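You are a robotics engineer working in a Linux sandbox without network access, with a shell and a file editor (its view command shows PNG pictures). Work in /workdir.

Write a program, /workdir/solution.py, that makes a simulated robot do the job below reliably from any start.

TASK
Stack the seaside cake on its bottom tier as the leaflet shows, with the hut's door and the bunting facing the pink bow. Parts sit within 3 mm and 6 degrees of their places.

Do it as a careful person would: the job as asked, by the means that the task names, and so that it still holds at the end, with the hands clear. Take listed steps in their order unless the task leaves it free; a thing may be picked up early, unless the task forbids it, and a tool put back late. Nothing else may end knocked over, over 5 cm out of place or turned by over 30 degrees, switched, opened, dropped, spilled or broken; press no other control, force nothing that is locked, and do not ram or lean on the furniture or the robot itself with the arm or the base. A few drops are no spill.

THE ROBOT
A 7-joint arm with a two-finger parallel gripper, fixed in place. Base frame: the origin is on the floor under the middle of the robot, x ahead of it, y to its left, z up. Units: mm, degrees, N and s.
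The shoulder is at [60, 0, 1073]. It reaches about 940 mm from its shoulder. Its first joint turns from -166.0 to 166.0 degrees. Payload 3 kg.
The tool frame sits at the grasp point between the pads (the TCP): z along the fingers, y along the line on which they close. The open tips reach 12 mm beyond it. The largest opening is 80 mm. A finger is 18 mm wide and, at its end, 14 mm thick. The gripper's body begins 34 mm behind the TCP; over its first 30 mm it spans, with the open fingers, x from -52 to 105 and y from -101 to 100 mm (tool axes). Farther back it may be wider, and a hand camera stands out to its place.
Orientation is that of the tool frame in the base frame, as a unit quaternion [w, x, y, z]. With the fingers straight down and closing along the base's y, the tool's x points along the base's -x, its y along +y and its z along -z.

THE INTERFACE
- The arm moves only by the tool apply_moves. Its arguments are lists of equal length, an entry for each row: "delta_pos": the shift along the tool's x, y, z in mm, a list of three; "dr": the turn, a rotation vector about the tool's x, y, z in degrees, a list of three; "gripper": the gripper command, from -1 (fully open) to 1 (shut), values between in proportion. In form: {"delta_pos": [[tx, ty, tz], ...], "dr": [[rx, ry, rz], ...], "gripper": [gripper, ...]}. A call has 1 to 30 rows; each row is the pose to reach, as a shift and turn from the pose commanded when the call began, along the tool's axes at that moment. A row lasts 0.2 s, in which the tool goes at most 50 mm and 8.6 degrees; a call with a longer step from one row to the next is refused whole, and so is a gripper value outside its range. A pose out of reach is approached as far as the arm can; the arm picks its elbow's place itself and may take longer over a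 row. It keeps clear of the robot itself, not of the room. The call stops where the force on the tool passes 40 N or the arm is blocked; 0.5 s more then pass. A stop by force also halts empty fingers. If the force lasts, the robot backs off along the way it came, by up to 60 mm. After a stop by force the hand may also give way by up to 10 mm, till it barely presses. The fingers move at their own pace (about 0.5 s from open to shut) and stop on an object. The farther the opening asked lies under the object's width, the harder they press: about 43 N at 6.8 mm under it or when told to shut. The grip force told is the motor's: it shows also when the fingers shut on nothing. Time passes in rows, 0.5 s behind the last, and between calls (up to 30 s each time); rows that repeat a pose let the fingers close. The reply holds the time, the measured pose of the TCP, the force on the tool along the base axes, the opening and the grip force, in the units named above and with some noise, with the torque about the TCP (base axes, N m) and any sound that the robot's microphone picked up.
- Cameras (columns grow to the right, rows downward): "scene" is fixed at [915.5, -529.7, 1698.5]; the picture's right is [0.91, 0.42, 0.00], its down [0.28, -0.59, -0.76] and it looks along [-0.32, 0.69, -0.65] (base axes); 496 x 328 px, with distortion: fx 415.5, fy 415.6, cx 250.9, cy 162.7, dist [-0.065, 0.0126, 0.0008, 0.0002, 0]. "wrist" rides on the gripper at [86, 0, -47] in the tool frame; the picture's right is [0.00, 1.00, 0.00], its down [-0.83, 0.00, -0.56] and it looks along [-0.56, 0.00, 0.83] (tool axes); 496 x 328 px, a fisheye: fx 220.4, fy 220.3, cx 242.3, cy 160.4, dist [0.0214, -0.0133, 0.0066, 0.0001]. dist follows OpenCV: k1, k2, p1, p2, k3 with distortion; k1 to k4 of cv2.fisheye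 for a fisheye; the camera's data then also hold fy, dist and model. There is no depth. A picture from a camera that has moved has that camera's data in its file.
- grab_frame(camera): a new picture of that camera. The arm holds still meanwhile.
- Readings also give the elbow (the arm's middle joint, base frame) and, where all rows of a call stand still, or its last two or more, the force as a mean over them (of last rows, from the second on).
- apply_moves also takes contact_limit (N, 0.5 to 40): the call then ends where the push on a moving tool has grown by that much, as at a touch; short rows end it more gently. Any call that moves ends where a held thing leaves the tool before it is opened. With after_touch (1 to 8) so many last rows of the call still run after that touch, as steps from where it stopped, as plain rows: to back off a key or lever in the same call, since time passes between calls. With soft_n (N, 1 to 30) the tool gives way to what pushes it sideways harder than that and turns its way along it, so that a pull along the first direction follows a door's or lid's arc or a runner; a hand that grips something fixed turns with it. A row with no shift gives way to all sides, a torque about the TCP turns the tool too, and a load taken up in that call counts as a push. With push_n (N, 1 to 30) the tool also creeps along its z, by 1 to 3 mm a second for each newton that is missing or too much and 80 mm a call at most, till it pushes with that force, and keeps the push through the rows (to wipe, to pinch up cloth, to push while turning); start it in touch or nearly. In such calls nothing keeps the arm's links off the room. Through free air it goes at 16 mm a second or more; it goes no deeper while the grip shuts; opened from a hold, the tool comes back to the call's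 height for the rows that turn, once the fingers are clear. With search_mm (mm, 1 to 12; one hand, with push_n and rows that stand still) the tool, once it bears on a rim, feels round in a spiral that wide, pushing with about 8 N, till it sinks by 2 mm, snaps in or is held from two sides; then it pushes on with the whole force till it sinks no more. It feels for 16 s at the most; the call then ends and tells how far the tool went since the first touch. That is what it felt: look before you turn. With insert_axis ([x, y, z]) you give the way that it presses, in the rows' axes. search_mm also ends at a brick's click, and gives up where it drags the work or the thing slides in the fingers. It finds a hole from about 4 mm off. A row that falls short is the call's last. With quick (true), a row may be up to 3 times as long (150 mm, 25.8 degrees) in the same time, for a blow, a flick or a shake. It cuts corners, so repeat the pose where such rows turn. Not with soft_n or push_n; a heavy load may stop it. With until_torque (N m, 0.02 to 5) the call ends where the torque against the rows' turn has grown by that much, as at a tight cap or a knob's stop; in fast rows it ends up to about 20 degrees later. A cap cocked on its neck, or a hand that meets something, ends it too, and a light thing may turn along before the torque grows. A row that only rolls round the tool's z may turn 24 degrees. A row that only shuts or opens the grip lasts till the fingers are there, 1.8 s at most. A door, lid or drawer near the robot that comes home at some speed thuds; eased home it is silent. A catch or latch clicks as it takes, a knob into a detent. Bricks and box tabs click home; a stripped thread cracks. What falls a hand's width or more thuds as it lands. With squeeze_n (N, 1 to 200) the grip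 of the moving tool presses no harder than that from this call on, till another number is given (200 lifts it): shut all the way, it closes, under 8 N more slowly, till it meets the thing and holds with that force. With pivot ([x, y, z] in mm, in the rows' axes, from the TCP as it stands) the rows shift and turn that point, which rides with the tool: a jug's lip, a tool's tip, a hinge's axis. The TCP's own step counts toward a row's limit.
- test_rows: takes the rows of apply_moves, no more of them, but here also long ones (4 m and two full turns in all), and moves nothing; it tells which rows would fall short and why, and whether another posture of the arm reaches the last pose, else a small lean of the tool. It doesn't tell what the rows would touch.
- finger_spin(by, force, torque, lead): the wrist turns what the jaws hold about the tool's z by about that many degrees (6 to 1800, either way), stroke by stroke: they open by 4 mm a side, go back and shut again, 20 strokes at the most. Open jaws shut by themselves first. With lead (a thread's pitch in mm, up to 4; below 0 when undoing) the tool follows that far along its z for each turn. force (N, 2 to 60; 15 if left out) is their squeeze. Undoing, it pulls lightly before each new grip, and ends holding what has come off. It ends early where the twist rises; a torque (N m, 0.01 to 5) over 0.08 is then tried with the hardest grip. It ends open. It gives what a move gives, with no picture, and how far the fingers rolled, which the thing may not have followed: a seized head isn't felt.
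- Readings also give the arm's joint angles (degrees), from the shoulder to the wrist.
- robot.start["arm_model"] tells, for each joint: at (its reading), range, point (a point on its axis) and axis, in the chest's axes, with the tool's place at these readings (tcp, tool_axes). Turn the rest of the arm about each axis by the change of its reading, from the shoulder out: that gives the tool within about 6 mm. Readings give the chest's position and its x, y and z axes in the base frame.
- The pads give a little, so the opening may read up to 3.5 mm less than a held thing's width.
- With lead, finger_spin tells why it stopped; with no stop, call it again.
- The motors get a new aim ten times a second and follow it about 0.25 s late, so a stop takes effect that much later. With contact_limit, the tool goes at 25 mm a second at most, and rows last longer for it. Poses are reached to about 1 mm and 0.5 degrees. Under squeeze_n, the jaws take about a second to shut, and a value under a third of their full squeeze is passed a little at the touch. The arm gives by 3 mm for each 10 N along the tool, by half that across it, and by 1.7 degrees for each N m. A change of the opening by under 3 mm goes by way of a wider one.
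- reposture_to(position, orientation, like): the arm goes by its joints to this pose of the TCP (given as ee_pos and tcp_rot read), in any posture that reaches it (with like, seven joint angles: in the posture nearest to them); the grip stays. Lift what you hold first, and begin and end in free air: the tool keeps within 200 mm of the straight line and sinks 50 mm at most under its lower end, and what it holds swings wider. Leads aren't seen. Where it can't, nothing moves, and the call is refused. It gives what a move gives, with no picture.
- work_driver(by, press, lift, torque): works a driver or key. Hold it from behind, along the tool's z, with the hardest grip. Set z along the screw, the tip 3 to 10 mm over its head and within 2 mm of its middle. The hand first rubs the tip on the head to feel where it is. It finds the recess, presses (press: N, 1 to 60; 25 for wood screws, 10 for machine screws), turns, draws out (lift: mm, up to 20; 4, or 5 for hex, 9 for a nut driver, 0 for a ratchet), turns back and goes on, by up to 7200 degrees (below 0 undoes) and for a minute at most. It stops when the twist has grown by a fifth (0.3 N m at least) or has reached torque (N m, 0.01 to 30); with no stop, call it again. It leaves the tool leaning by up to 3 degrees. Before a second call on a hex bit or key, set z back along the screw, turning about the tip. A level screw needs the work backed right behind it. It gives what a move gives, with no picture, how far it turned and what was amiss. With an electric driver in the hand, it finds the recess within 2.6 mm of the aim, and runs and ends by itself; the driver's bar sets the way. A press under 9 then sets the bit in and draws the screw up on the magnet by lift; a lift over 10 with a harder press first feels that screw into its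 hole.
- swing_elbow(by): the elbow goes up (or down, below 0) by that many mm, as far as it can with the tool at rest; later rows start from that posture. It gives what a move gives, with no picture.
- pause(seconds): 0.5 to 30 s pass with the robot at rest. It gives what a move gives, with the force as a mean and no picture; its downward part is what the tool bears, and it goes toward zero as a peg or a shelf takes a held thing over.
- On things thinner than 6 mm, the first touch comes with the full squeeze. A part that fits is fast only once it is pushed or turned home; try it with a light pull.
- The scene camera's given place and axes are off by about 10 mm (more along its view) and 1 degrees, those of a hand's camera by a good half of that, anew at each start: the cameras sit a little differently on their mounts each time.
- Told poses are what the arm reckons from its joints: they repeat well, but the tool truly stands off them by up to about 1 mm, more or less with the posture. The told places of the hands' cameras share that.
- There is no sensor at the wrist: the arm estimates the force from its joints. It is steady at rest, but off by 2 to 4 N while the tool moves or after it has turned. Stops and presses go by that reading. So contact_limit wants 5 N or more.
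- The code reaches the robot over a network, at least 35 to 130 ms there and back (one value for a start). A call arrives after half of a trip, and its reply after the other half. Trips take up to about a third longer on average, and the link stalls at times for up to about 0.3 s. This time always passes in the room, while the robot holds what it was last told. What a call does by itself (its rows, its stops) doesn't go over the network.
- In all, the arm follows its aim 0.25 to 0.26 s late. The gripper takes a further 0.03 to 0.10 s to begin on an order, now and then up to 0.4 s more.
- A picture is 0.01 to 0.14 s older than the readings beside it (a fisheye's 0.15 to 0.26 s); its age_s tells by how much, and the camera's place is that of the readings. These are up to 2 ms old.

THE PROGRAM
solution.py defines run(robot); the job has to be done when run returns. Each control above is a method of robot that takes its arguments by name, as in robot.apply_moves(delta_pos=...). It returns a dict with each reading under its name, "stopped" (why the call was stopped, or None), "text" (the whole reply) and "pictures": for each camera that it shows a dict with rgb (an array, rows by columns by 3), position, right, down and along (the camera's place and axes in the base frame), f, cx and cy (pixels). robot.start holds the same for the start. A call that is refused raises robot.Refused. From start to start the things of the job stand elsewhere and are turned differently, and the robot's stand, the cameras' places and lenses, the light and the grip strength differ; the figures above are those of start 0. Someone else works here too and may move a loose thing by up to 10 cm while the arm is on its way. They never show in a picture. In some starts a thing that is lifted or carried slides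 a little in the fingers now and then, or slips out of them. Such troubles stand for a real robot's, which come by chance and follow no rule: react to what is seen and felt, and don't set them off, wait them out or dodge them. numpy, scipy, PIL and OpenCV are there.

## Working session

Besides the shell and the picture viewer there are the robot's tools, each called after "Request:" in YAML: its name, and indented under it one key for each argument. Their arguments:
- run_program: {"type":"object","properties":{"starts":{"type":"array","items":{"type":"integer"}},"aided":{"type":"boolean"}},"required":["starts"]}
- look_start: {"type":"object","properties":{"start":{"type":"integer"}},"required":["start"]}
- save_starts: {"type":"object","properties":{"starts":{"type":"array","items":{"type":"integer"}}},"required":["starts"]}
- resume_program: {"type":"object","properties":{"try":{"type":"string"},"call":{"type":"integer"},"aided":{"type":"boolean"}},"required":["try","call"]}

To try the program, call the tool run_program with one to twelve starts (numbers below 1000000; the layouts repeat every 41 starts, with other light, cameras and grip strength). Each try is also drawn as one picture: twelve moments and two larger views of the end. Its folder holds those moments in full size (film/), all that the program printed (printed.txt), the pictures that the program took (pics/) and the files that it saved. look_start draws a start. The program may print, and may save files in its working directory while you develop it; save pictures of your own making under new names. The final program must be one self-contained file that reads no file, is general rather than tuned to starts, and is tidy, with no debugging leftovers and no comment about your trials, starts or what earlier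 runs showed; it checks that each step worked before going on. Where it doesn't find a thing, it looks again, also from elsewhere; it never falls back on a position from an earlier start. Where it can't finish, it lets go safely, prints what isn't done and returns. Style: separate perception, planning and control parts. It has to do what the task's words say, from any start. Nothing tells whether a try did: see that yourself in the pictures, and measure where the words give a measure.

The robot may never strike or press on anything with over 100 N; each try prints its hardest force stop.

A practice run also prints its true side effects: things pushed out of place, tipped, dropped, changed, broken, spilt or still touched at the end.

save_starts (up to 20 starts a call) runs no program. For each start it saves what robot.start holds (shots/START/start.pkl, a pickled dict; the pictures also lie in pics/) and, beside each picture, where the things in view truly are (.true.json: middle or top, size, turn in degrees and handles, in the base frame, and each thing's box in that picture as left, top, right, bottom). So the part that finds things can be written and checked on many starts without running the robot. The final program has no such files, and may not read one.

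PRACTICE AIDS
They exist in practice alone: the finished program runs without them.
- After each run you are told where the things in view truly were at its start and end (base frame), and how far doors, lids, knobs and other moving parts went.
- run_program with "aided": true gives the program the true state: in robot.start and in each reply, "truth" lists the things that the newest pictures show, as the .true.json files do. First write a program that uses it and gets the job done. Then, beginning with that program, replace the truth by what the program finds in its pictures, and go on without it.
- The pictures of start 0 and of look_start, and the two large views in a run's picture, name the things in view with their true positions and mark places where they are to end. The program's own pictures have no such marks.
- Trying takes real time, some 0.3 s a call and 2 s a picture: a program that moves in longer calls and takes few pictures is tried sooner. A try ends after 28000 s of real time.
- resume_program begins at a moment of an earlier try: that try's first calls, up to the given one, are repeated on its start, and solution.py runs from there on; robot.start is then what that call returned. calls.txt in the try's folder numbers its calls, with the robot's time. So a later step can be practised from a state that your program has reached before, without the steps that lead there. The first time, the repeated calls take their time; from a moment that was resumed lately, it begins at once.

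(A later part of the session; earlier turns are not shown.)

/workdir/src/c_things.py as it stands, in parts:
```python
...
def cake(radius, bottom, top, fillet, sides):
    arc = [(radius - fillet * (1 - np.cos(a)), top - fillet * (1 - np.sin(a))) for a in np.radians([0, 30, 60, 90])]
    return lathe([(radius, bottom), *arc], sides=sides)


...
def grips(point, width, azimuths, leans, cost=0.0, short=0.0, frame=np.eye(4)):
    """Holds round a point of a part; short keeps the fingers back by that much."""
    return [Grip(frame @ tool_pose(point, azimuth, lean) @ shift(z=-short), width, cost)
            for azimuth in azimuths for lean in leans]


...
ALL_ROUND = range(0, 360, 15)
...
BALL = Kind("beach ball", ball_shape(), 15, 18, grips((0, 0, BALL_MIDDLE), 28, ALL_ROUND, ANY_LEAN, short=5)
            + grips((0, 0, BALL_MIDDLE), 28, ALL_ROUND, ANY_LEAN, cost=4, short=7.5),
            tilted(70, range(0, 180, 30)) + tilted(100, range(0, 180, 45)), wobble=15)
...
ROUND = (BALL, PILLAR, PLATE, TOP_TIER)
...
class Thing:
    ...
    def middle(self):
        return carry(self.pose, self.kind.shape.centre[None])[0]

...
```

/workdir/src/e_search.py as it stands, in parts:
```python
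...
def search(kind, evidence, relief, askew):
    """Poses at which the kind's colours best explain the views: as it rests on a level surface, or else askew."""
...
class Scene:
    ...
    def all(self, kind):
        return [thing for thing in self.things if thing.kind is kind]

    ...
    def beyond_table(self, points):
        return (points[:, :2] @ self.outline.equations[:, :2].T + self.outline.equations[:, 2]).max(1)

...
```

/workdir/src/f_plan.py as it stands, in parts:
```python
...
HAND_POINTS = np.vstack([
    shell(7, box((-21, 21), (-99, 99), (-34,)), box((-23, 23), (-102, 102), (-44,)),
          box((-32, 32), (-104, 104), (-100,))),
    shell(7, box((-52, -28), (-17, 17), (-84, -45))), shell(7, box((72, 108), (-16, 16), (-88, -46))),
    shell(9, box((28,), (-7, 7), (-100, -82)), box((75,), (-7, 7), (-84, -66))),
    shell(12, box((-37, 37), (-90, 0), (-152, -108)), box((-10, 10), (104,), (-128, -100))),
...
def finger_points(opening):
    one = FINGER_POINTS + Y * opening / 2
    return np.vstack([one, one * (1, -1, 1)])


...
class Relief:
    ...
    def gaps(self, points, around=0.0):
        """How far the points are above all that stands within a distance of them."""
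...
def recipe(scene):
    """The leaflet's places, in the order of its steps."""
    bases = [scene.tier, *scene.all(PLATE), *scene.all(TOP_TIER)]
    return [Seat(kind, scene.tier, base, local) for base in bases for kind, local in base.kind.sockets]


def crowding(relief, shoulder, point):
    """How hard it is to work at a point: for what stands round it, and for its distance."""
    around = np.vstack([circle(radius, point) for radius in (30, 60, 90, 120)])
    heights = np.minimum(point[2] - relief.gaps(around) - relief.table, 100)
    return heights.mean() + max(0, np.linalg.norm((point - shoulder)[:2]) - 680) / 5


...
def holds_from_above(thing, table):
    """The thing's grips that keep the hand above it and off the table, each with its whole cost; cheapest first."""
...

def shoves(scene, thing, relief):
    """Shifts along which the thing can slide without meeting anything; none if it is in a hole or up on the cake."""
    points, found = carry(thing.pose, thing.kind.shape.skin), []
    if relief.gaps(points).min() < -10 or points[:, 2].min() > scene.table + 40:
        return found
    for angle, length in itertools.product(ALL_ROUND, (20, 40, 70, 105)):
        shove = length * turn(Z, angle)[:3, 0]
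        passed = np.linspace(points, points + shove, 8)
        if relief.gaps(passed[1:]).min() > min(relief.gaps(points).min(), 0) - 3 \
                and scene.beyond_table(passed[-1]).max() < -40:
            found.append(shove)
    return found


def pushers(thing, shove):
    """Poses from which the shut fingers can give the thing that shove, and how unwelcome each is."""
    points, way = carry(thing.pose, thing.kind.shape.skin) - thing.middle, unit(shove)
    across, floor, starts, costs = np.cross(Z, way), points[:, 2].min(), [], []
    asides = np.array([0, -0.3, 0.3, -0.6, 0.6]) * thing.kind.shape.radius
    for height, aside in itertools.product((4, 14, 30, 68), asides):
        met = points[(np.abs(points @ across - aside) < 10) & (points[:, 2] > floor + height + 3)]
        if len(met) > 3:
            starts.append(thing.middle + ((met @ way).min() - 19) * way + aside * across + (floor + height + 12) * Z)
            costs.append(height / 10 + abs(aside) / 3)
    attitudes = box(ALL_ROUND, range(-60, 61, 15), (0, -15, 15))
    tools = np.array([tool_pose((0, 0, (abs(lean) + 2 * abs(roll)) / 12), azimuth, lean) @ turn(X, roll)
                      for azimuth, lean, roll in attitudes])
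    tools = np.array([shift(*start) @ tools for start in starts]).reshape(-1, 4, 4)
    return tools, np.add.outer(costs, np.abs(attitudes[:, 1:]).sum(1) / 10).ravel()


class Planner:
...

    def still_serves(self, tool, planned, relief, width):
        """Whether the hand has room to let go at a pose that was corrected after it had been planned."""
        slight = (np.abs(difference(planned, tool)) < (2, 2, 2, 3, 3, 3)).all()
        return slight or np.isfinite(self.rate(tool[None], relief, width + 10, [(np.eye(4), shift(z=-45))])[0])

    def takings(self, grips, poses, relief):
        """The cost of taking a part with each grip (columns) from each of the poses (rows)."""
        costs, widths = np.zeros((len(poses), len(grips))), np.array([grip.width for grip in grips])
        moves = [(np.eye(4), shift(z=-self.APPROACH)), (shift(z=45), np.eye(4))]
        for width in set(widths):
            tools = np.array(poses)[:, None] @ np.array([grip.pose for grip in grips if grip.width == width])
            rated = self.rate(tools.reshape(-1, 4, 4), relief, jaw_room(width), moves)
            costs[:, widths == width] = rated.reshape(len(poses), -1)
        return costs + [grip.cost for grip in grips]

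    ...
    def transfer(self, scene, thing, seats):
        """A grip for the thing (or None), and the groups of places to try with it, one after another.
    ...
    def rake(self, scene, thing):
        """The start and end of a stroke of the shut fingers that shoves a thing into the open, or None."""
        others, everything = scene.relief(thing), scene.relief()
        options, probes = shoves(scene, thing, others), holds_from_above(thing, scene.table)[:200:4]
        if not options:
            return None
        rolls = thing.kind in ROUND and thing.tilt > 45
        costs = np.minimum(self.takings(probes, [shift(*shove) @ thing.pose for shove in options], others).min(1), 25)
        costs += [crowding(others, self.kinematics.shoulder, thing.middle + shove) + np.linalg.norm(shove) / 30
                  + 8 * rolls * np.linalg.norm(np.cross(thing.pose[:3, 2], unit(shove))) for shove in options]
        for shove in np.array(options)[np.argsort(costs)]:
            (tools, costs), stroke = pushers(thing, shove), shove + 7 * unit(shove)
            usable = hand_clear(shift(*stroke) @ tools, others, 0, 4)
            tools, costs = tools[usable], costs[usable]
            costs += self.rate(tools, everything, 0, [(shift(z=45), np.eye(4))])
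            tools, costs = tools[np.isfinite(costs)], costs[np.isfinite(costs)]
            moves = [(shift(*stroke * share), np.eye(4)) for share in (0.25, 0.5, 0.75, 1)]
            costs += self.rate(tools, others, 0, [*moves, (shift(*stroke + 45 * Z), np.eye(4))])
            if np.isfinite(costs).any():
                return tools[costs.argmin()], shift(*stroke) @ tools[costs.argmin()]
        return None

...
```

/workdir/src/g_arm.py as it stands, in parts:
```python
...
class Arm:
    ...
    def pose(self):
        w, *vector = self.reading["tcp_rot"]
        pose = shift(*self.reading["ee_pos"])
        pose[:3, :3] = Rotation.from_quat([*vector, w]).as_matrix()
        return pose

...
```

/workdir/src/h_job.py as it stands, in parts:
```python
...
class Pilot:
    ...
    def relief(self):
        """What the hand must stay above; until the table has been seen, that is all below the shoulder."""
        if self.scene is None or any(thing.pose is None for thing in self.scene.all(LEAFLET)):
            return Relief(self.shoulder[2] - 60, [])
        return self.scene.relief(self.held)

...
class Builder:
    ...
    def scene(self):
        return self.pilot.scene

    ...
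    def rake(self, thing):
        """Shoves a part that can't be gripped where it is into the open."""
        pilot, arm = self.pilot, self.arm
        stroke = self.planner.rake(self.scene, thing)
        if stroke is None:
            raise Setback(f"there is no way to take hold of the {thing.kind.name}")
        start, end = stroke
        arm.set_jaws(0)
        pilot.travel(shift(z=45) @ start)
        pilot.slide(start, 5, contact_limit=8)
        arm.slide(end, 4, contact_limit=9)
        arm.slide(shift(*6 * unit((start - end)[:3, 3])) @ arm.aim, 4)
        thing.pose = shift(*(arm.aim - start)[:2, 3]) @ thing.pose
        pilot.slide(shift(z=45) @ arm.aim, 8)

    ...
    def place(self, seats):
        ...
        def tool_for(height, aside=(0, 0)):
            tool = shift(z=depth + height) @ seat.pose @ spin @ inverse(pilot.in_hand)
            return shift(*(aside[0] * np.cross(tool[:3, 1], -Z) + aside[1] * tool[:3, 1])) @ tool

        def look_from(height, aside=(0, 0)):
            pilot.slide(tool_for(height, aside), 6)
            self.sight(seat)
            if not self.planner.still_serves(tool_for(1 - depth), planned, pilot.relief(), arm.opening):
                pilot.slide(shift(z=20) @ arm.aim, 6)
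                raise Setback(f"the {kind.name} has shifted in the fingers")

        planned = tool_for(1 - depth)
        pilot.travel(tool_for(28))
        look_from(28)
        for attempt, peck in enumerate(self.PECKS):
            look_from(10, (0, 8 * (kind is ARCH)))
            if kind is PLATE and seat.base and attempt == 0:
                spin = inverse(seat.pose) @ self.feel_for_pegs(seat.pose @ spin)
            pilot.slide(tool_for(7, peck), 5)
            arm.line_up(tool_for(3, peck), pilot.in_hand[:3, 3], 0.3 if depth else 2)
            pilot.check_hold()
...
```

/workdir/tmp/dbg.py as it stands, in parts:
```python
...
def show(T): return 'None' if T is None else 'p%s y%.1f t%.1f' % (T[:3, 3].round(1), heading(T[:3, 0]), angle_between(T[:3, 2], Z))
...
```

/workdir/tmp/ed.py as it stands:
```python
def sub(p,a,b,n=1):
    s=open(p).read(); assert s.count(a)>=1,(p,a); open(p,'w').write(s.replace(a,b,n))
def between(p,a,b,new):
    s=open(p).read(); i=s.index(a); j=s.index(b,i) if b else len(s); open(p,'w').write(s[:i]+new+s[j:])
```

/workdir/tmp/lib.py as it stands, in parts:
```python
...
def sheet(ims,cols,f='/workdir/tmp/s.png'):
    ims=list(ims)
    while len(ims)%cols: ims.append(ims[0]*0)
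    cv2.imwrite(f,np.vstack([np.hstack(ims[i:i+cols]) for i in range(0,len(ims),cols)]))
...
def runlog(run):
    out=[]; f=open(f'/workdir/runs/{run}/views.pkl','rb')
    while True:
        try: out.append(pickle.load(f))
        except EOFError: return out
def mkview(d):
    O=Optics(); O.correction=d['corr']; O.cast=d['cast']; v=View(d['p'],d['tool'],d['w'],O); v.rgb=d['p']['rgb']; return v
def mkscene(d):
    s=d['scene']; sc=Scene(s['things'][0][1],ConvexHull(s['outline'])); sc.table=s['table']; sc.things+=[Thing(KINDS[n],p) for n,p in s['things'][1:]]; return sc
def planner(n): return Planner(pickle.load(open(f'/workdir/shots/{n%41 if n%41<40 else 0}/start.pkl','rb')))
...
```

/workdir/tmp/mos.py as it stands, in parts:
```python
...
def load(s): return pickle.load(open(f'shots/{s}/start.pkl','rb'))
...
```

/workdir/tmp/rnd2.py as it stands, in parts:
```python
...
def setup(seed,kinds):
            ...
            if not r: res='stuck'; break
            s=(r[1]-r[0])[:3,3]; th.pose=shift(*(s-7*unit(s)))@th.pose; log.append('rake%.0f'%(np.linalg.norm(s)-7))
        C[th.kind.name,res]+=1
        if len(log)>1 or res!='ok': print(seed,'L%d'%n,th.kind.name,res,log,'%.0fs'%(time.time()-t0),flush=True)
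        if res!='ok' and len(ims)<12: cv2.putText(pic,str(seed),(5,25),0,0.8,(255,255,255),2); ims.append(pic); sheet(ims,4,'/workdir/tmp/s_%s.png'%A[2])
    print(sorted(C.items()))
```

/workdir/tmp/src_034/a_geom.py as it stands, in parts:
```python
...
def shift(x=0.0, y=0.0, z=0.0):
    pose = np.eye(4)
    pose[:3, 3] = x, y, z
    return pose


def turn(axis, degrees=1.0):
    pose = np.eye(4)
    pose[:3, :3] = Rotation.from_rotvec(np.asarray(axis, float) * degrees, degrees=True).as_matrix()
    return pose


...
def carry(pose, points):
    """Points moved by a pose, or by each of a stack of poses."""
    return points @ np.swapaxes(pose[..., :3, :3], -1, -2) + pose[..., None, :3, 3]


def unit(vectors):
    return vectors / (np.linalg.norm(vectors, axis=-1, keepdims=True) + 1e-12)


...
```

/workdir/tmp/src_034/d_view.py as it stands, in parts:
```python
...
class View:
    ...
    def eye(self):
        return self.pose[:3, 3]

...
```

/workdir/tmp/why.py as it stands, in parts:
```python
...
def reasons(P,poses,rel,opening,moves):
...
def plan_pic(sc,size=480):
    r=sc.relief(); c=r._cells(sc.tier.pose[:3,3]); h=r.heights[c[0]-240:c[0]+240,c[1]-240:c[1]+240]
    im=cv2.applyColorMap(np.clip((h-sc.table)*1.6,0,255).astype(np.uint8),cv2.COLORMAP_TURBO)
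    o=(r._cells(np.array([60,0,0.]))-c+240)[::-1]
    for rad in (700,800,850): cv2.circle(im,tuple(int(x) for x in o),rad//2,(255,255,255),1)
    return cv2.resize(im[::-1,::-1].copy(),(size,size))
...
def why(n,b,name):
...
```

```bash
cd /workdir; cat tmp/why.py; cat > tmp/v18.py <<'E'
import sys; sys.argv=sys.argv[:1]
exec(open('/workdir/tmp/why.py').read().split('\nif A:')[0])
L=pickle.load(open('tmp/w317.pkl','rb')); P=planner(317)
ims=[]
for d in L:
    sc=mkscene(d); ims+= [plan_pic(sc,600)]
sheet(ims,2)
E
OMP_NUM_THREADS=1 python3 tmp/v18.py
```

```text
import sys; A=sys.argv[1:]; sys.argv=sys.argv[:1]
exec(open('/workdir/tmp/mock.py').read())
from collections import Counter
def reasons(P,poses,rel,opening,moves):
    j,sp=P.kinematics.solve(poses); out=[]
    for k in range(len(poses)):
        why=None
        for m,(b,a) in enumerate([(np.eye(4),np.eye(4))]+moves):
            jj,s=P.kinematics.solve((b@poses[k]@a)[None],j[k:k+1])
            if sp[k]<=0 or s[0]<=0: why='reach%d'%m; break
            tools,pts,ax=P.kinematics.forward(jj); F=np.eye(4); F[:3]=np.stack([np.cross(ax[0,5],ax[0,4]),ax[0,5],ax[0,4],pts[0,4]],-1)
            w=[]
            if rel.gaps(carry(F,FOREARM_POINTS),12).min()<12: w.append('forearm')
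            if rel.gaps(carry(tools,finger_points(opening)),4).min()<2: w.append('finger')
            g=rel.gaps(carry(tools,HAND_POINTS),4)[0]
            if g.min()<4: w.append('hand%s%.0f'%(HAND_POINTS[g.argmin()].round().astype(int).tolist(),g.min()) if V else 'hand')
            if w: why='+'.join(w)+'@%d'%m; break
        out.append(why or 'ok')
    return out
def plan_pic(sc,size=480):
    r=sc.relief(); c=r._cells(sc.tier.pose[:3,3]); h=r.heights[c[0]-240:c[0]+240,c[1]-240:c[1]+240]
    im=cv2.applyColorMap(np.clip((h-sc.table)*1.6,0,255).astype(np.uint8),cv2.COLORMAP_TURBO)
    o=(r._cells(np.array([60,0,0.]))-c+240)[::-1]
    for rad in (700,800,850): cv2.circle(im,tuple(int(x) for x in o),rad//2,(255,255,255),1)
    return cv2.resize(im[::-1,::-1].copy(),(size,size))
V=False
def why(n,b,name):
    sc=b.scene; kind=KINDS[name]; P=b.planner; th=[t for t in b.loose() if t.kind is kind][0]; rel=sc.relief(th)
    spin=turn(Z,heading(th.pose[2,:2])) if kind in (BALL,PILLAR) and th.tilt>3 else np.eye(4)
    gs=[g for g in kind.grips if (th.pose@spin@g.pose)[2,2]<-0.3 and abs((th.pose@spin@g.pose)[2,1])<0.25]
    tools=np.array([th.pose@spin@g.pose for g in gs]); rs=[]
    for w in {g.width for g in gs}:
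        i=[k for k,g in enumerate(gs) if g.width==w]; rs+=list(zip(i,reasons(P,tools[i],rel,w+20,[(np.eye(4),shift(z=-70)),(shift(z=45),np.eye(4))])))
    print(n,name,show(th.pose),'reach %.0f'%np.linalg.norm((th.middle-P.kinematics.shoulder)[:2]),Counter(r for _,r in rs).most_common(12 if V else 8))
    return plan_pic(sc)
if A:
    V=len(A)>1; ims=[]
    for n in eval(A[0]):
        un,log,b=simulate(n); ims.append(why(n,b,un[0]) if un else plan_pic(scene_of(n))); cv2.putText(ims[-1],str(n),(5,25),0,0.8,(255,255,255),2)
    sheet(ims,4)
```

View /workdir/tmp/s.png

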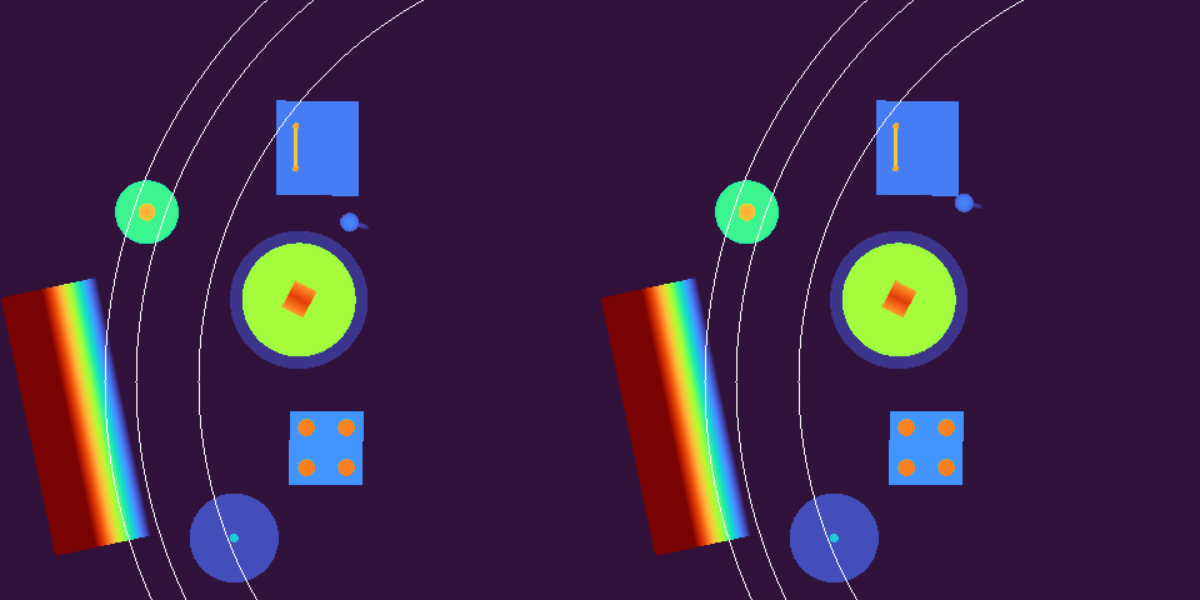

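```bash
cd /workdir; cat tmp/mock.py | head -60; export OMP_NUM_THREADS=1; (timeout 560 python3 tmp/rnd2.py "range(1000,1060)" "beach ball" a > tmp/ra.txt 2>&1 &) ; timeout 560 python3 tmp/rnd2.py "range(2000,2060)" "cake pillar,beach hut" b > tmp/rb.txt 2>&1; sleep 5; cat tmp/ra.txt tmp/rb.txt
```

```text
exec(open('/workdir/tmp/lib.py').read())
class Refused(Exception): pass
class Mock:
    Refused=Refused
    def __init__(s,n):
        s.start=pickle.load(open(f'/workdir/shots/{n}/start.pkl','rb')); s.K=Kinematics(s.start); s.T=Pose(s.start); s.j=np.array(s.start['joint angles'],float); s.w=80; s.width=0; s.calls=0; s.notes=[]
    def reply(s,stopped=None):
        x,y,z,w=Rotation.from_matrix(s.T[:3,:3]).as_quat(); s.calls+=1
        return {'ee_pos':s.T[:3,3].tolist(),'tcp_rot':[w,x,y,z],'joint angles':s.j.tolist(),'gripper_width':s.w,'stopped':stopped}
    def apply_moves(s,delta_pos,dr,gripper,**o):
        T0=s.T; rows=np.c_[delta_pos,dr]; prev=np.eye(4)
        for r in rows:
            d=difference(prev,nudge(r)); prev=nudge(r)
            if np.linalg.norm(d[:3])>50 or np.linalg.norm(d[3:])>8.6: s.notes.append('LONG ROW %s'%d.round(1))
        for r in rows[::4].tolist()+[rows[-1]]:
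            s.T=T0@nudge(r); j,sp=s.K.solve(s.T[None],s.j[None]); 
            if sp[0]<-9: s.notes.append('spare %.0f'%sp[0])
            else: s.j=j[0]
        s.w=max((1-gripper[-1])*40,s.width if gripper[-1]>0.999 else 0); return s.reply()
    def reposture_to(s,position,orientation,like):
        s.j=np.array(like); return s.reply()
def scene_of(n):
    tr=truth0(n); th=truethings(tr); tier=[t for t in th if t.kind is TIER][0]; R=[t for t in th if t.kind is RACK][0].pose
    R=max((R@turn(Z,a) for a in (0,90,180,270)),key=lambda R:R[:3,0]@unit(tier.pose[:3,3]-R[:3,3]))
    sc=Scene(tier.pose,ConvexHull(carry(R,box((-420,870),(-140,580),(0,)))[:,:2])); sc.things+=[t for t in th if t is not tier]
    sc.things.append(Thing(LEAFLET,R@at(-40,415,0,0)))
    for t in tr:
        if t['tilt']>5:
            k=KINDS[t['name']]; up={70:k.lying[0],83:k.lying[1],86:k.lying[2]}.get(t['tilt'],tilted(t['tilt'],(0,))[0])
            sc.things.append(Thing(k)); lay(sc,sc.things[-1],up,t['centre'][:2],t['yaw'])
    return sc
def lay(sc,th,up,xy,yaw):
    p=turn(Z,yaw)@swing(up,Z); c=carry(p,th.kind.shape.centre[None])[0]
    th.pose=shift(xy[0]-c[0],xy[1]-c[1],sc.table-carry(p,th.kind.shape.corners)[:,2].min())@p
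Pilot.snap=lambda s: type('V',(),{'tool':s.arm.pose})
Scene.locate=lambda s,t,v: True
Scene.gone_from=lambda s,t,v: False
Scene.fitted=lambda s,t,v,f,pose=None,**k: t.pose if pose is None else pose
Scene.support=lambda *a,**k: 1
Builder.feel_for_pegs=lambda s,g: g
def _press(s,depth,force):
    b=s.builder; z=b.seat_z+(s.aim[2,3]-b.pilot.held.pose[2,3]); s.slide(shift(z=z-s.aim[2,3])@s.aim,5); return True
Arm.press=_press
_pl=Planner.placings
def simulate(n,change=None,verbose=False):
    r=Mock(n); b=Builder(r); b.arm.builder=b; sc=scene_of(n); log=[]
    if change: log.append(change(sc))
    def survey():
        p=b.pilot; p.overviews(p.azimuth(sc.tier.middle),p.SWEEPS[0]); p.scene=sc
        v=p.close_views(sc.tier.pose[:3,3]+TIER_TOP*Z,p.GAUGING)
        if len(v)<5: log.append('gauge%d'%len(v))
    b.pilot.survey=survey; b.SETBACKS=1; b.ROUNDS=14
    pick=b.pick; sight=b.sight; cv=b.pilot.close_views
    def cv_(t,w,*a):
        v=cv(t,w,*a)
        if len(v)<len(w): log.append('views%d/%d'%(len(v),len(w)))
        return v
    b.pilot.close_views=cv_
    def pick_(th,g):
        r.width=g.width; lean=angle_between(g.pose[:3,2],-Z)
1001 L36 beach ball ok [[], 'rake70', 'seat'] 10s
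1002 L24 beach ball ok [['top tier'], 'rake40', 'park'] 15s
1008 L14 beach ball ok [['top tier'], 'rake70', 'park'] 11s
1011 L11 beach ball ok [[], 'rake70', 'seat'] 6s
1013 L5 beach ball ok [[], 'rake20', 'park'] 12s
1026 L24 beach ball ok [['top tier'], 'rake20', 'park'] 7s
1028 L23 beach ball ok [[], 'rake105', 'seat'] 6s
1035 L7 beach ball ok [[], 'rake70', 'park'] 12s
1044 L10 beach ball ok [['bunting arch'], 'rake105', 'seat'] 7s
1045 L28 beach ball ok [[], 'rake105', 'seat'] 9s
1047 L5 beach ball ok [['top tier'], 'rake70', 'seat'] 7s
1048 L28 beach ball ok [[], 'rake40', 'seat'] 7s
1057 L33 beach ball ok [['cake pillar'], 'rake105', 'park'] 13s
[(('beach ball', 'ok'), 60)]
2000 L9 cake pillar ok [['separator plate'], 'rake20', 'seat'] 7s
2002 L33 cake pillar ok [[], 'rake70', 'seat'] 8s
2003 L31 beach hut stuck [[], 'rake20', 'rake20', 'rake20'] 430s
2004 L28 cake pillar ok [[], 'rake105', 'seat'] 7s
2006 L6 cake pillar ok [[], 'rake20', 'rake20', 'rake20', 'rake105', 'park'] 8s
2008 L26 cake pillar stuck [[], 'rake20', 'rake20', 'rake20', 'rake20'] 16s
2010 L30 cake pillar stuck [[], 'rake20'] 10s
```

```bash
cd /workdir; pgrep -af python | head; cat tmp/rb.txt; ls -la tmp/s_b.png
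```

```text
2000 L9 cake pillar ok [['separator plate'], 'rake20', 'seat'] 7s
2002 L33 cake pillar ok [[], 'rake70', 'seat'] 8s
2003 L31 beach hut stuck [[], 'rake20', 'rake20', 'rake20'] 430s
2004 L28 cake pillar ok [[], 'rake105', 'seat'] 7s
2006 L6 cake pillar ok [[], 'rake20', 'rake20', 'rake20', 'rake105', 'park'] 8s
2008 L26 cake pillar stuck [[], 'rake20', 'rake20', 'rake20', 'rake20'] 16s
2010 L30 cake pillar stuck [[], 'rake20'] 10s
-rw-r--r-- 1 agent agent 113656 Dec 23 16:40 tmp/s_b.png
```

View /workdir/tmp/s_b.png

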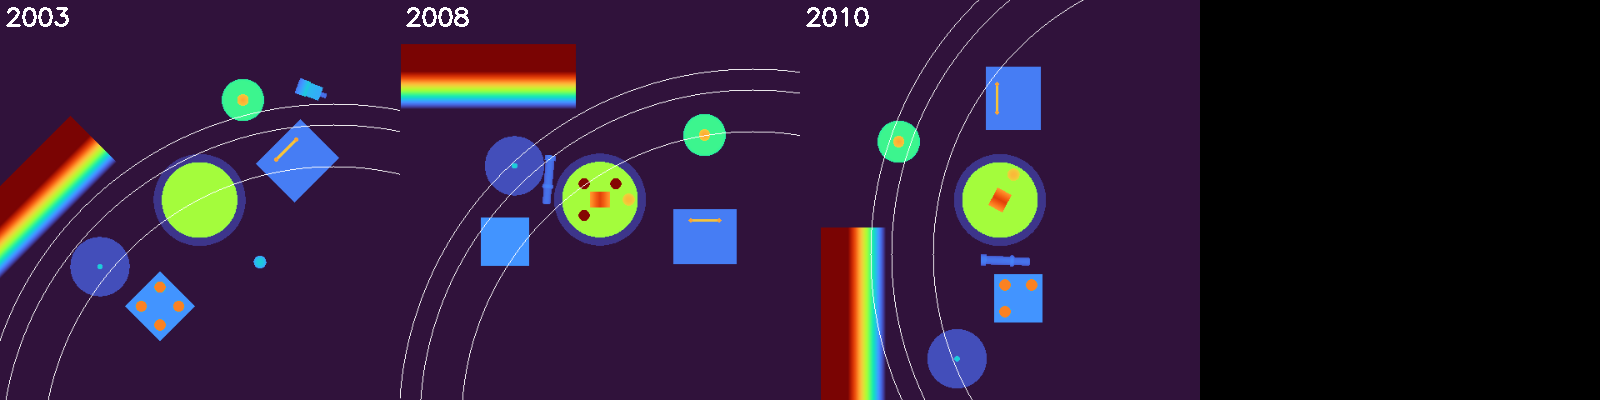

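```bash
cd /workdir; cat > tmp/slips.py <<'E'
import glob,re,numpy as np,os
from collections import Counter
seen=set(); n=0; starts=set()
for d in sorted(glob.glob('runs/0*')):
    f=d+'/trace.txt'
    if not os.path.exists(f): continue
    L=open(f).read().splitlines(); st=d.split('start')[1]; starts.add(st)
    g=[l for l in L if ' gauge ' in l]
    if not g: continue
    P=lambda l: np.array(re.search(r'p\[([^\]]*)\]',l).group(1).split(),float)
    tier=P(g[-1])
    for i,l in enumerate(L):
        m=re.search(r'SETBACK the (.*) slipped',l)
        if m:
            nx=[x for x in L[i:] if 'locate '+m.group(1) in x and 'True' in x]
            fo=[x for x in L[max(0,i-3):i] if 'left the tool' in x]
            at=np.array(eval(re.search(r'\} (\[.*\])',fo[-1]).group(1))) if fo else None
            key=(st,m.group(1),None if at is None else tuple((at/30).round()))
            if key in seen: continue
            seen.add(key)
            pr=open(d+'/printed.txt').read().strip().splitlines()[-1][:22] if os.path.exists(d+'/printed.txt') else ''
            nr=sum(' rake ' in x for x in L[i:])
            print(d[5:],m.group(1)[-6:],'from r%.0f h%.0f'%(np.linalg.norm((at-tier)[:2]),at[2]-740) if at is not None else '', ('to r%.0f h%.0f'%(np.linalg.norm((P(nx[0])-tier)[:2]),P(nx[0])[2]-740)+' '+re.search(r' t[\d.]+',nx[0]).group(0)) if nx else 'lost','rakes',nr,pr)
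print(len(starts))
E
python3 tmp/slips.py
```

```text
022_start44 p tier from r140 h292 to r206 h52  t90.5 rakes 0 Not done: top tier, bu
023_start135 ch hut  to r159 h15  t81.2 rakes 4 Setback: the separator
023_start135 h ball  to r226 h8  t80.6 rakes 4 Setback: the separator
023_start135 pillar  to r235 h4  t0.5 rakes 2 Setback: the separator
023_start135  plate  to r311 h0  t0.0 rakes 0 Setback: the separator
023_start41 ch hut  lost rakes 3 Setback: the separator
023_start41 h ball  to r220 h1  t0.0 rakes 3 Setback: the separator
023_start41 pillar  to r67 h81  t0.3 rakes 3 Setback: the separator
023_start41  plate  to r35 h91  t11.0 rakes 0 Setback: the separator
024_start151 pillar from r251 h153 to r248 h4  t1.1 rakes 0 The cake is stacked.
024_start159 pillar from r236 h153 to r234 h4  t0.5 rakes 0 The cake is stacked.
033_start230 pillar from r273 h154 to r271 h5  t0.7 rakes 0 The cake is stacked.
034_start311  plate from r185 h173 to r235 h1  t0.0 rakes 0 The cake is stacked.
035_start304 pillar from r239 h152 to r238 h5  t0.2 rakes 0 The cake is stacked.
035_start315 pillar from r269 h153 to r267 h5  t0.4 rakes 0 The cake is stacked.
035_start317 h ball from r409 h58 to r392 h3  t65.8 rakes 7 Not done: beach ball, 
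035_start317 h ball from r119 h176 to r160 h6  t74.0 rakes 7 Not done: beach ball, 
57
```

```bash
cd /workdir; cp -r src tmp/src_035; cat > tmp/e1.py <<'E'
exec(open('/workdir/tmp/ed.py').read())
f='/workdir/src/f_plan.py'; h='/workdir/src/h_job.py'
between(f,'def shoves(','def pushers(','''def shoves(scene, thing, relief):
    """Shifts along which the thing can slide without meeting anything; none if it is in a hole or up on the cake."""
    shape, found = thing.kind.shape, []
    points = carry(thing.pose, shape.skin - 3 * shape.skin_normals)  # shrunk, for it may touch its neighbours
    if np.percentile(relief.gaps(points), 2) < -8 or points[:, 2].min() > scene.table + 40:
        return found
    for angle, length in itertools.product(ALL_ROUND, (20, 40, 70, 105, 140)):
        shove = length * turn(Z, angle)[:3, 0]
        passed = np.linspace(points, points + shove, length // 10 + 1)
        if relief.gaps(passed[1:]).min() > -3 and scene.beyond_table(passed[-1]).max() < -18 \\
                and scene.beyond_table((thing.middle + shove)[None])[0] < -45:
            found.append(shove)
    return found


''')
between(f,'    def still_serves(','    def takings(','''''')
sub(f,'''def shoves(''','''def room_to_let_go(tool, relief, width):
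    """Whether the hand touches nothing as it opens at this pose and draws back."""
    tools = np.array([tool @ shift(z=-back) for back in (0, 15, 30, 45)])
    return relief.gaps(carry(tools, np.vstack([HAND_POINTS, finger_points(width + 10)]))).min() > 0


def shoves(''')
between(f,'        options, probes = shoves(scene','        costs += [crowding(others','''        options, grips = shoves(scene, thing, others), holds_from_above(thing, scene.table)
        if not options:
            return None
        rolls = thing.kind in ROUND and thing.tilt > 45
        takings = self.takings(grips[::len(grips) // 80 + 1], [shift(*shove) @ thing.pose for shove in options], others)
        costs = -8 * np.log(np.isfinite(takings).mean(1) + 0.002)
''')
sub(h,'if not self.planner.still_serves(tool_for(1 - depth), planned, pilot.relief(), arm.opening):','if not room_to_let_go(tool_for(1 - depth), pilot.relief(), arm.opening):')
sub(h,'''        planned = tool_for(1 - depth)
        pilot.travel''','''        pilot.travel''')
E
python3 tmp/e1.py; cat > tmp/v19.py <<'E'
import sys; sys.argv=sys.argv[:1]
exec(open('/workdir/tmp/rnd2.py').read().split("if __name__")[0])
L=pickle.load(open('tmp/w317.pkl','rb')); P=planner(317)
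def go(P,sc,th,seats):
    log=[]
    for k in range(5):
        t0=time.time(); g,pl=P.transfer(sc,th,seats)
        if g: log.append('seat' if pl[0] is seats else 'park'); break
        r=P.rake(sc,th)
        if not r: log.append('stuck'); break
        s=(r[1]-r[0])[:3,3]; s=s-7*unit(s); th.pose=shift(*s)@th.pose; log.append('rake%s %.0fs edge %.0f'%(s[:2].round(),time.time()-t0,sc.beyond_table(th.middle[None])[0]))
    return log
for d in L:
    sc=mkscene(d); th=sc.all(BALL)[0]; print(len(shoves(sc,th,sc.relief(th))),go(P,sc,th,[s for s in recipe(sc) if s.kind is BALL]))
for seed in (2006,2008,2010):
    n,sc,th,seats,loose=setup(seed,['cake pillar','beach hut']); print(seed,go(planner(n),sc,th,seats))
E
OMP_NUM_THREADS=1 python3 tmp/v19.py
```

```text
45 ['rake[  0. -40.] 1s edge -50', 'park']
36 ['rake[  0. -20.] 1s edge -47', 'seat']
2006 ['rake[ -5. -19.] 1s edge -89', 'rake[  0. -20.] 1s edge -75', 'rake[ 36. 135.] 1s edge -196', 'park']
2008 ['rake[20.  0.] 1s edge -309', 'rake[19. -5.] 2s edge -328', 'rake[20.  0.] 2s edge -348', 'rake[20.  0.] 2s edge -352', 'stuck']
2010 ['rake[ -0. -20.] 3s edge -151', 'stuck']
```

```bash
cd /workdir; cat > tmp/rnd3.py <<'E'
import sys; AA=sys.argv[1:]; sys.argv=sys.argv[:1]
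exec(open('/workdir/tmp/rnd2.py').read().split("if __name__")[0])
if len(AA)>3: exec(AA[3])
ims=[]; C=Counter()
for seed in eval(AA[0]):
    n,sc,th,seats,loose=setup(seed,AA[1].split(',')); P=planner(n); log=[]; t0=time.time(); res='loop'
    if np.linalg.norm((th.middle-P.kinematics.shoulder)[:2])>800: continue
    for k in range(9):
        g,pl=P.transfer(sc,th,seats)
        if g: res='ok'; log.append('seat' if pl[0] is seats else 'park'); break
        r=P.rake(sc,th); rest=[t for t in loose if t.kind is th.kind and t.pose[2,3]<760]
        if r: s=(r[1]-r[0])[:3,3]; th.pose=shift(*(s-7*unit(s)))@th.pose; log.append('rake%.0f'%(np.linalg.norm(s)-7))
        if rest and (not r or k==2):
            for t in rest:
                s=max(seats,key=lambda s:np.linalg.norm(s.pose[:3,3]-th.middle)); seats.remove(s); t.pose=s.pose
            log.append('others'); continue
        if not r: res='stuck'; break
    C[th.kind.name,res]+=1
    if len(log)>2 or res!='ok' or time.time()-t0>40: print(seed,'L%d'%n,th.kind.name,res,' '.join(log),'%.0fs'%(time.time()-t0),flush=True)
    if res!='ok' and len(ims)<12: pic=plan_pic(sc,400); cv2.putText(pic,str(seed),(5,25),0,0.8,(255,255,255),2); ims.append(pic); sheet(ims,4,'/workdir/tmp/s_%s.png'%AA[2])
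print(sorted(C.items()))
E
export OMP_NUM_THREADS=1; (timeout 560 python3 tmp/rnd3.py "range(3000,3050)" "cake pillar" a > tmp/ra.txt 2>&1 &) ; timeout 560 python3 tmp/rnd3.py "range(4000,4050)" "beach hut" b > tmp/rb.txt 2>&1; sleep 5; cat tmp/ra.txt tmp/rb.txt
```

```text
3005 L23 cake pillar ok rake20 rake20 rake20 others rake140 seat 31s
3015 L21 cake pillar ok rake20 rake20 rake20 others rake40 park 9s
3034 L9 cake pillar ok rake20 rake105 park 9s
3047 L6 cake pillar ok rake40 rake20 rake20 others rake140 seat 18s
3048 L37 cake pillar ok rake20 rake20 rake105 others seat 18s
[(('cake pillar', 'ok'), 50)]
[(('beach hut', 'ok'), 48)]
```

```bash
cd /workdir; export OMP_NUM_THREADS=1; (timeout 560 python3 tmp/rnd3.py "range(5000,5030)" "bunting arch" a > tmp/ra.txt 2>&1 &) ; timeout 560 python3 tmp/rnd3.py "range(6000,6040)" "top tier,separator plate" b > tmp/rb.txt 2>&1; sleep 5; cat tmp/ra.txt tmp/rb.txt; pgrep -af rnd3
```

```text
5000 L17 bunting arch stuck  2s
5001 L4 bunting arch stuck  3s
5002 L28 bunting arch stuck  1s
5003 L10 bunting arch stuck  3s
5004 L0 bunting arch stuck  3s
5005 L32 bunting arch stuck  2s
5006 L10 bunting arch stuck  6s
5007 L21 bunting arch stuck  6s
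5008 L29 bunting arch stuck  3s
5009 L15 bunting arch stuck  2s
5010 L10 bunting arch stuck  3s
5011 L3 bunting arch stuck  2s
5012 L10 bunting arch stuck  3s
5013 L10 bunting arch stuck  3s
5014 L17 bunting arch stuck  3s
5015 L37 bunting arch stuck  4s
5016 L27 bunting arch stuck  2s
5017 L2 bunting arch stuck  3s
5018 L19 bunting arch stuck  2s
5020 L20 bunting arch stuck  3s
5021 L14 bunting arch stuck  4s
5022 L5 bunting arch stuck  7s
5023 L7 bunting arch stuck  6s
5024 L1 bunting arch stuck  3s
5025 L36 bunting arch stuck  4s
5026 L0 bunting arch stuck  2s
5028 L28 bunting arch stuck  1s
5029 L20 bunting arch stuck  2s
[(('bunting arch', 'stuck'), 28)]
[(('separator plate', 'ok'), 19), (('top tier', 'ok'), 12)]
```

```bash
cd /workdir; for s in 312 314 315 318; do echo "== $s"; grep -n -B4 -A3 SETBACK runs/035_start$s/trace.txt | sed 's/np.float64//' | cut -c1-175 | head -22; done
```

```text
== 312
17- 107.7 picked beach hut v 10 w 31.7
18- 119.4 sight 11 hand [-0.9  0.3 -0.8 -0.   1.1 -0.7] 0.60 base [0.4 0.2 0.  0.1] 0.90 w 31.7 ERR [0.7 0.5 2.5] y-0 t1
19- 122.1 sight 12 hand [-0.1  0.3  0.2 -0.1 -0.1 -0.1] 0.59 base [-0.  -0.3 -0.   0.1] 0.89 w 31.7 ERR [-0.1 -0.1  2.7] y0 t0
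20- 134.8 press 24 12 False went 22.0 side [ 0.2 -0.2] [-1.0, -2.5, 10.0]
21: 140.3 SETBACK the beach hut doesn't sit in its place v 13
22- 162.6 locate beach hut [16, 17] True p[227.8 667.5 805.8] y0.0 t0.9 0.74 ERR [ 0.6 -0.   2.1] y0 t0 1.6s
23- 173.8 locate beach ball [18, 19] True p[292.4 515.7 742.4] y39.3 t0.0 0.81 ERR [1.4 0.7 2.8] y-1 t0 4.0s
24- 173.8 transfer beach ball ((0.6), 28, 'lean 6/6', 'seat') 1.4s
== 314
59- 417.1 press 46 12 False went 43.8 side [-0.7  0.1] [-0.3, 2.9, 3.8]
60- 422.1 released cake pillar v 46 [-0.9  0.3  0.  -0.  -0.  -0.1] 0.57 ERR [ 1.  -0.2  0.8] y7 t0
61- 433.6 locate separator plate [47, 48] True p[-39.2 611.  740.1] y-64.3 t0.1 0.76 ERR [ 0.8 -0.   0.6] y-0 t0 9.0s
62- 433.6 transfer separator plate ((0.2), 12, 'lean 0/0', 'seat') 7.0s
63: 445.0 SETBACK the separator plate isn't where it was v 49
64- 469.5 locate separator plate [52, 53] True p[-91.4 649.4 740.1] y-41.3 t0.1 0.74 ERR [ 0.6 -0.7  0.6] y0 t0 9.8s
65- 469.5 transfer separator plate ((0.0), 12, 'lean 0/0', 'seat') 11.5s
66- 489.7 picked separator plate v 54 w 11.6
== 315
49- 365.1 released cake pillar v 38 [-0.   0.5  0.  -0.   0.   0.1] 0.80 ERR [ 0.2 -0.4  1.6] y4 t0
50- 378.3 locate cake pillar [39, 40] True p[-26.5 576.7 744.3] y1.3 t0.2 0.80 ERR [ 0.4 -0.1  1. ] y1 t0 2.5s
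51- 378.3 transfer cake pillar ((0.0), 25, 'lean 0/0', 'seat') 10.0s
52- 397.8    follow stopped in row 6: the held thing left the tool; the commanded pose is  {} [-26.9, 577.0, 893.2] w 0.0
53: 397.8 SETBACK the cake pillar slipped out of the fingers v 41
54- 408.2 locate cake pillar [42, 43] True p[-23.7 576.3 744.7] y-0.2 t0.4 0.74 ERR [ 2.9 -0.7  1.5] y5 t0 1.3s
55- 420.3 locate cake pillar [44, 45] True p[-26.3 577.  744.4] y1.7 t0.1 0.81 ERR [0.7 0.1 1.2] y7 t0 2.7s
56- 420.3 transfer cake pillar ((0.0), 25, 'lean 0/0', 'seat') 10.1s
--
70- 535.0 released separator plate v 55 [ 0.5  0.2 -0.   0.  -0.   0.2] 0.63 ERR [-0.2 -0.7  1.6] y-0 t0
71- 546.0 locate top tier [56, 57] True p[514.5 753.4 740.9] y-21.9 t0.0 0.87 ERR [ 0.5 -0.6  0.9] y0 t0 9.2s
72- 546.0 transfer top tier ((6.7), 21.5, 'lean 48/48', 'seat') 2.8s
73- 569.0 picked top tier v 58 w 22.0
74: 574.8 SETBACK the separator plate isn't where it was v 59
75: 595.1 SETBACK the separator plate isn't where it was v 62
76- 616.0 sight 65 hand [-0.3 -0.5  0.1 -1.   1.4  0.6] 0.44 base [-2.4 -0.8  0.   0.2] 0.59 w 21.7 ERR [ 0.1 -1.   2.8] y-1 t14
77- 618.8 sight 66 hand [-0.3 -0.1 -0.1 -0.1  0.7 -0.3] 0.43 base [ 0.5  1.2 -0.   0. ] 0.53 w 21.7 ERR [ 0.  -1.9  3. ] y-1 t13
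78- 623.1 press 41.5 12 True went 0.2 side [-0.1  0.1] [0.0, -0.9, 0.9]
== 318
1:  14.2 SETBACK the bottom tier wasn't seen well enough v 3
2-  28.3 gauge p[680.3 325.8 738.9] y110.9 t0.0 [-1.63  5.24 -2.37 -0.43  0.84 -0.32] [0.05 0.02]
3-  28.3 locate top tier [5, 6, 7] True p[921.3 220.7 738.9] y126.1 t0.0 0.72 ERR [ 2.3  2.7 -1.1] y6 t0 33.1s
4-  28.3 locate foam block [5, 6, 7] True p[776.2  91.  738.9] y-44.7 t0.0 0.70  7.5s
--
24- 158.7 locate beach ball [19, 20] True p[530.5 177.  740.3] y-50.6 t0.0 0.77 ERR [ 0.5 -0.   0.8] y-1 t0 6.6s
25- 158.7 transfer beach ball ((1.1), 28, 'lean 6/6', 'seat') 6.4s
26- 169.0 GONE beach ball [21] ERR [-51.5  15.   12.8] y4 t70
27- 169.0 locate beach ball [21] True p[564.6 170.7 742.2] y91.1 t69.8 0.83 ERR [ 1.6 -0.5 -0.1] y-4 t70 6.0s
28: 169.0 SETBACK the beach ball isn't where it was v 21
29- 192.1 locate beach ball [24, 25] True p[563.3 170.6 743.6] y87.6 t71.7 0.79 ERR [ 0.5 -0.7  0.7] y-7 t70 4.1s
30- 192.1 transfer beach ball ((12.7), 28, 'lean 42/32', 'p[140.6 610.8 743.7] y89.4 t70.0') 16.8s
31- 220.2 picked beach ball v 26 w 26.5
```

```bash
cd /workdir; sed -n 70,110p runs/035_start315/trace.txt | sed 's/np.float64//' | cut -c1-175; cat > tmp/v20.py <<'E'
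import sys; sys.argv=sys.argv[:1]
exec(open('/workdir/tmp/rnd2.py').read().split("if __name__")[0])
for seed in (5000,5001,5002,5003,5007):
    n,sc,th,seats,loose=setup(seed,['bunting arch']); P=planner(n); rel=sc.relief(th); gs=holds_from_above(th,sc.table)
    print(seed,show(th.pose),len(gs),reasons(P,np.array([th.pose@g.pose for g in gs]),rel,25,[(np.eye(4),shift(z=-70)),(shift(z=45),np.eye(4))]),[ (carry(th.pose@g.pose,finger_points(25))[:,2].min()-740).round(1) for g in gs])
L=runlog('035_start315'); ims=[]
for i in (58,59,62,65,66,67):
    d=L[i]; v=mkview(d); sc=mkscene(d); ims.append(d['p']['rgb'][:,:,::-1])
sheet(ims,3)
E
OMP_NUM_THREADS=1 python3 tmp/v20.py
```

```text
 535.0 released separator plate v 55 [ 0.5  0.2 -0.   0.  -0.   0.2] 0.63 ERR [-0.2 -0.7  1.6] y-0 t0
 546.0 locate top tier [56, 57] True p[514.5 753.4 740.9] y-21.9 t0.0 0.87 ERR [ 0.5 -0.6  0.9] y0 t0 9.2s
 546.0 transfer top tier ((6.7), 21.5, 'lean 48/48', 'seat') 2.8s
 569.0 picked top tier v 58 w 22.0
 574.8 SETBACK the separator plate isn't where it was v 59
 595.1 SETBACK the separator plate isn't where it was v 62
 616.0 sight 65 hand [-0.3 -0.5  0.1 -1.   1.4  0.6] 0.44 base [-2.4 -0.8  0.   0.2] 0.59 w 21.7 ERR [ 0.1 -1.   2.8] y-1 t14
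 618.8 sight 66 hand [-0.3 -0.1 -0.1 -0.1  0.7 -0.3] 0.43 base [ 0.5  1.2 -0.   0. ] 0.53 w 21.7 ERR [ 0.  -1.9  3. ] y-1 t13
 623.1 press 41.5 12 True went 0.2 side [-0.1  0.1] [0.0, -0.9, 0.9]
 625.5 sight 67 hand [-0.  -0.5  0.2 -0.9  0.7  0.5] 0.45 base [-0.2 -0.5  0.   0.1] 0.48 w 21.7 ERR [ 0.2 -0.5  3. ] y-2 t12
 636.9 press 41.5 12 True went 0.2 side [0.4 0.4] [-0.1, 0.8, 1.9]
 639.4 sight 68 hand [-0.7 -0.1  0.4 -0.5  0.2  0. ] 0.45 base [-0.7 -0.8  0.  -0.3] 0.48 w 21.7 ERR [-0.3 -0.2  2.4] y-2 t9
 651.1 press 41.5 12 True went 1.0 side [-0.3 -0.1] [0.8, 1.3, -0.5]
 653.6 sight 69 hand [-4.   0.5 -1.4  2.3  7.7 -2.1] 0.86 base [-0.5 -0.4  0.  -0.4] 0.46 w 21.7 ERR [ 0.2 -0.2  0.4] y0 t8
 666.2 press 41.5 12 False went 36.6 side [-0.9  0.1] [-0.6, 0.8, 6.0]
 671.5 released top tier v 70 [  1.4   0.6  -0.   -0.   -0.  179.7] 0.83 ERR [ 0.9 -0.   1.6] y0 t0
 685.1 locate bunting arch [71, 72] True p[485.7 597.8 744.6] y0.0 t2.0 0.84 ERR [ 0.4 -0.2  0.2] y0 t2 1.8s
 685.1 transfer bunting arch ((0.7), 4, 'lean 2/0', 'seat') 2.0s
 701.2 picked bunting arch v 73 w 4.3
 711.3 sight 74 hand [ 0.3  0.4  0.3 -0.   0.3 -0.2] 0.73 base [ 0.3  0.2 -0.   0.1] 0.80 w 4.3 ERR [ 0.4 -0.4  1.2] y0 t0
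 713.9 sight 75 hand [-0.4  0.3 -0.3  0.2 -0.2 -0.1] 0.78 base [-0.3 -0.4 -0.  -0. ] 0.85 w 4.3 ERR [ 1.  -0.7  1.6] y0 t0
 720.3 press 28 8 False went 23.3 side [0.2 0. ] [-1.2, 0.7, 6.3]
 726.0 released bunting arch v 76 [-0.4  0.1 -0.   2.1  0.  -0.4] 0.78 ERR [ 1.5 -0.4  1.3] y-0 t2
5000 p [641.25 171.82 742.36] yaw 139.77 tilt 89.00 4 ['reach0', 'reach0', 'forearm+hand@0', 'forearm@0'] [np.float64(3.2), np.float64(3.2), np.float64(3.2), np.float64(3.2)]
5001 p [749.18 301.25 742.36] yaw -63.09 tilt 89.00 4 ['forearm@0', 'forearm+hand@0', 'forearm@0', 'forearm@0'] [np.float64(3.2), np.float64(3.2), np.float64(3.2), np.float64(3.2)]
5002 p [366.97 654.94 742.36] yaw 162.99 tilt 89.00 4 ['finger+hand@0', 'finger+hand@0', 'finger+hand@0', 'finger+hand@0'] [np.float64(3.2), np.float64(3.2), np.float64(3.2), np.float64(3.2)]
5003 p [683.6  189.45 742.36] yaw 54.01 tilt 89.00 4 ['forearm@0', 'forearm+finger@0', 'forearm@0', 'forearm+finger+hand@0'] [np.float64(3.2), np.float64(3.2), np.float64(3.2), np.float64(3.2)]
5007 p [608.43 263.51 742.36] yaw 87.92 tilt 89.00 4 ['forearm@0', 'ok', 'forearm@0', 'ok'] [np.float64(3.2), np.float64(3.2), np.float64(3.2), np.float64(3.2)]
```

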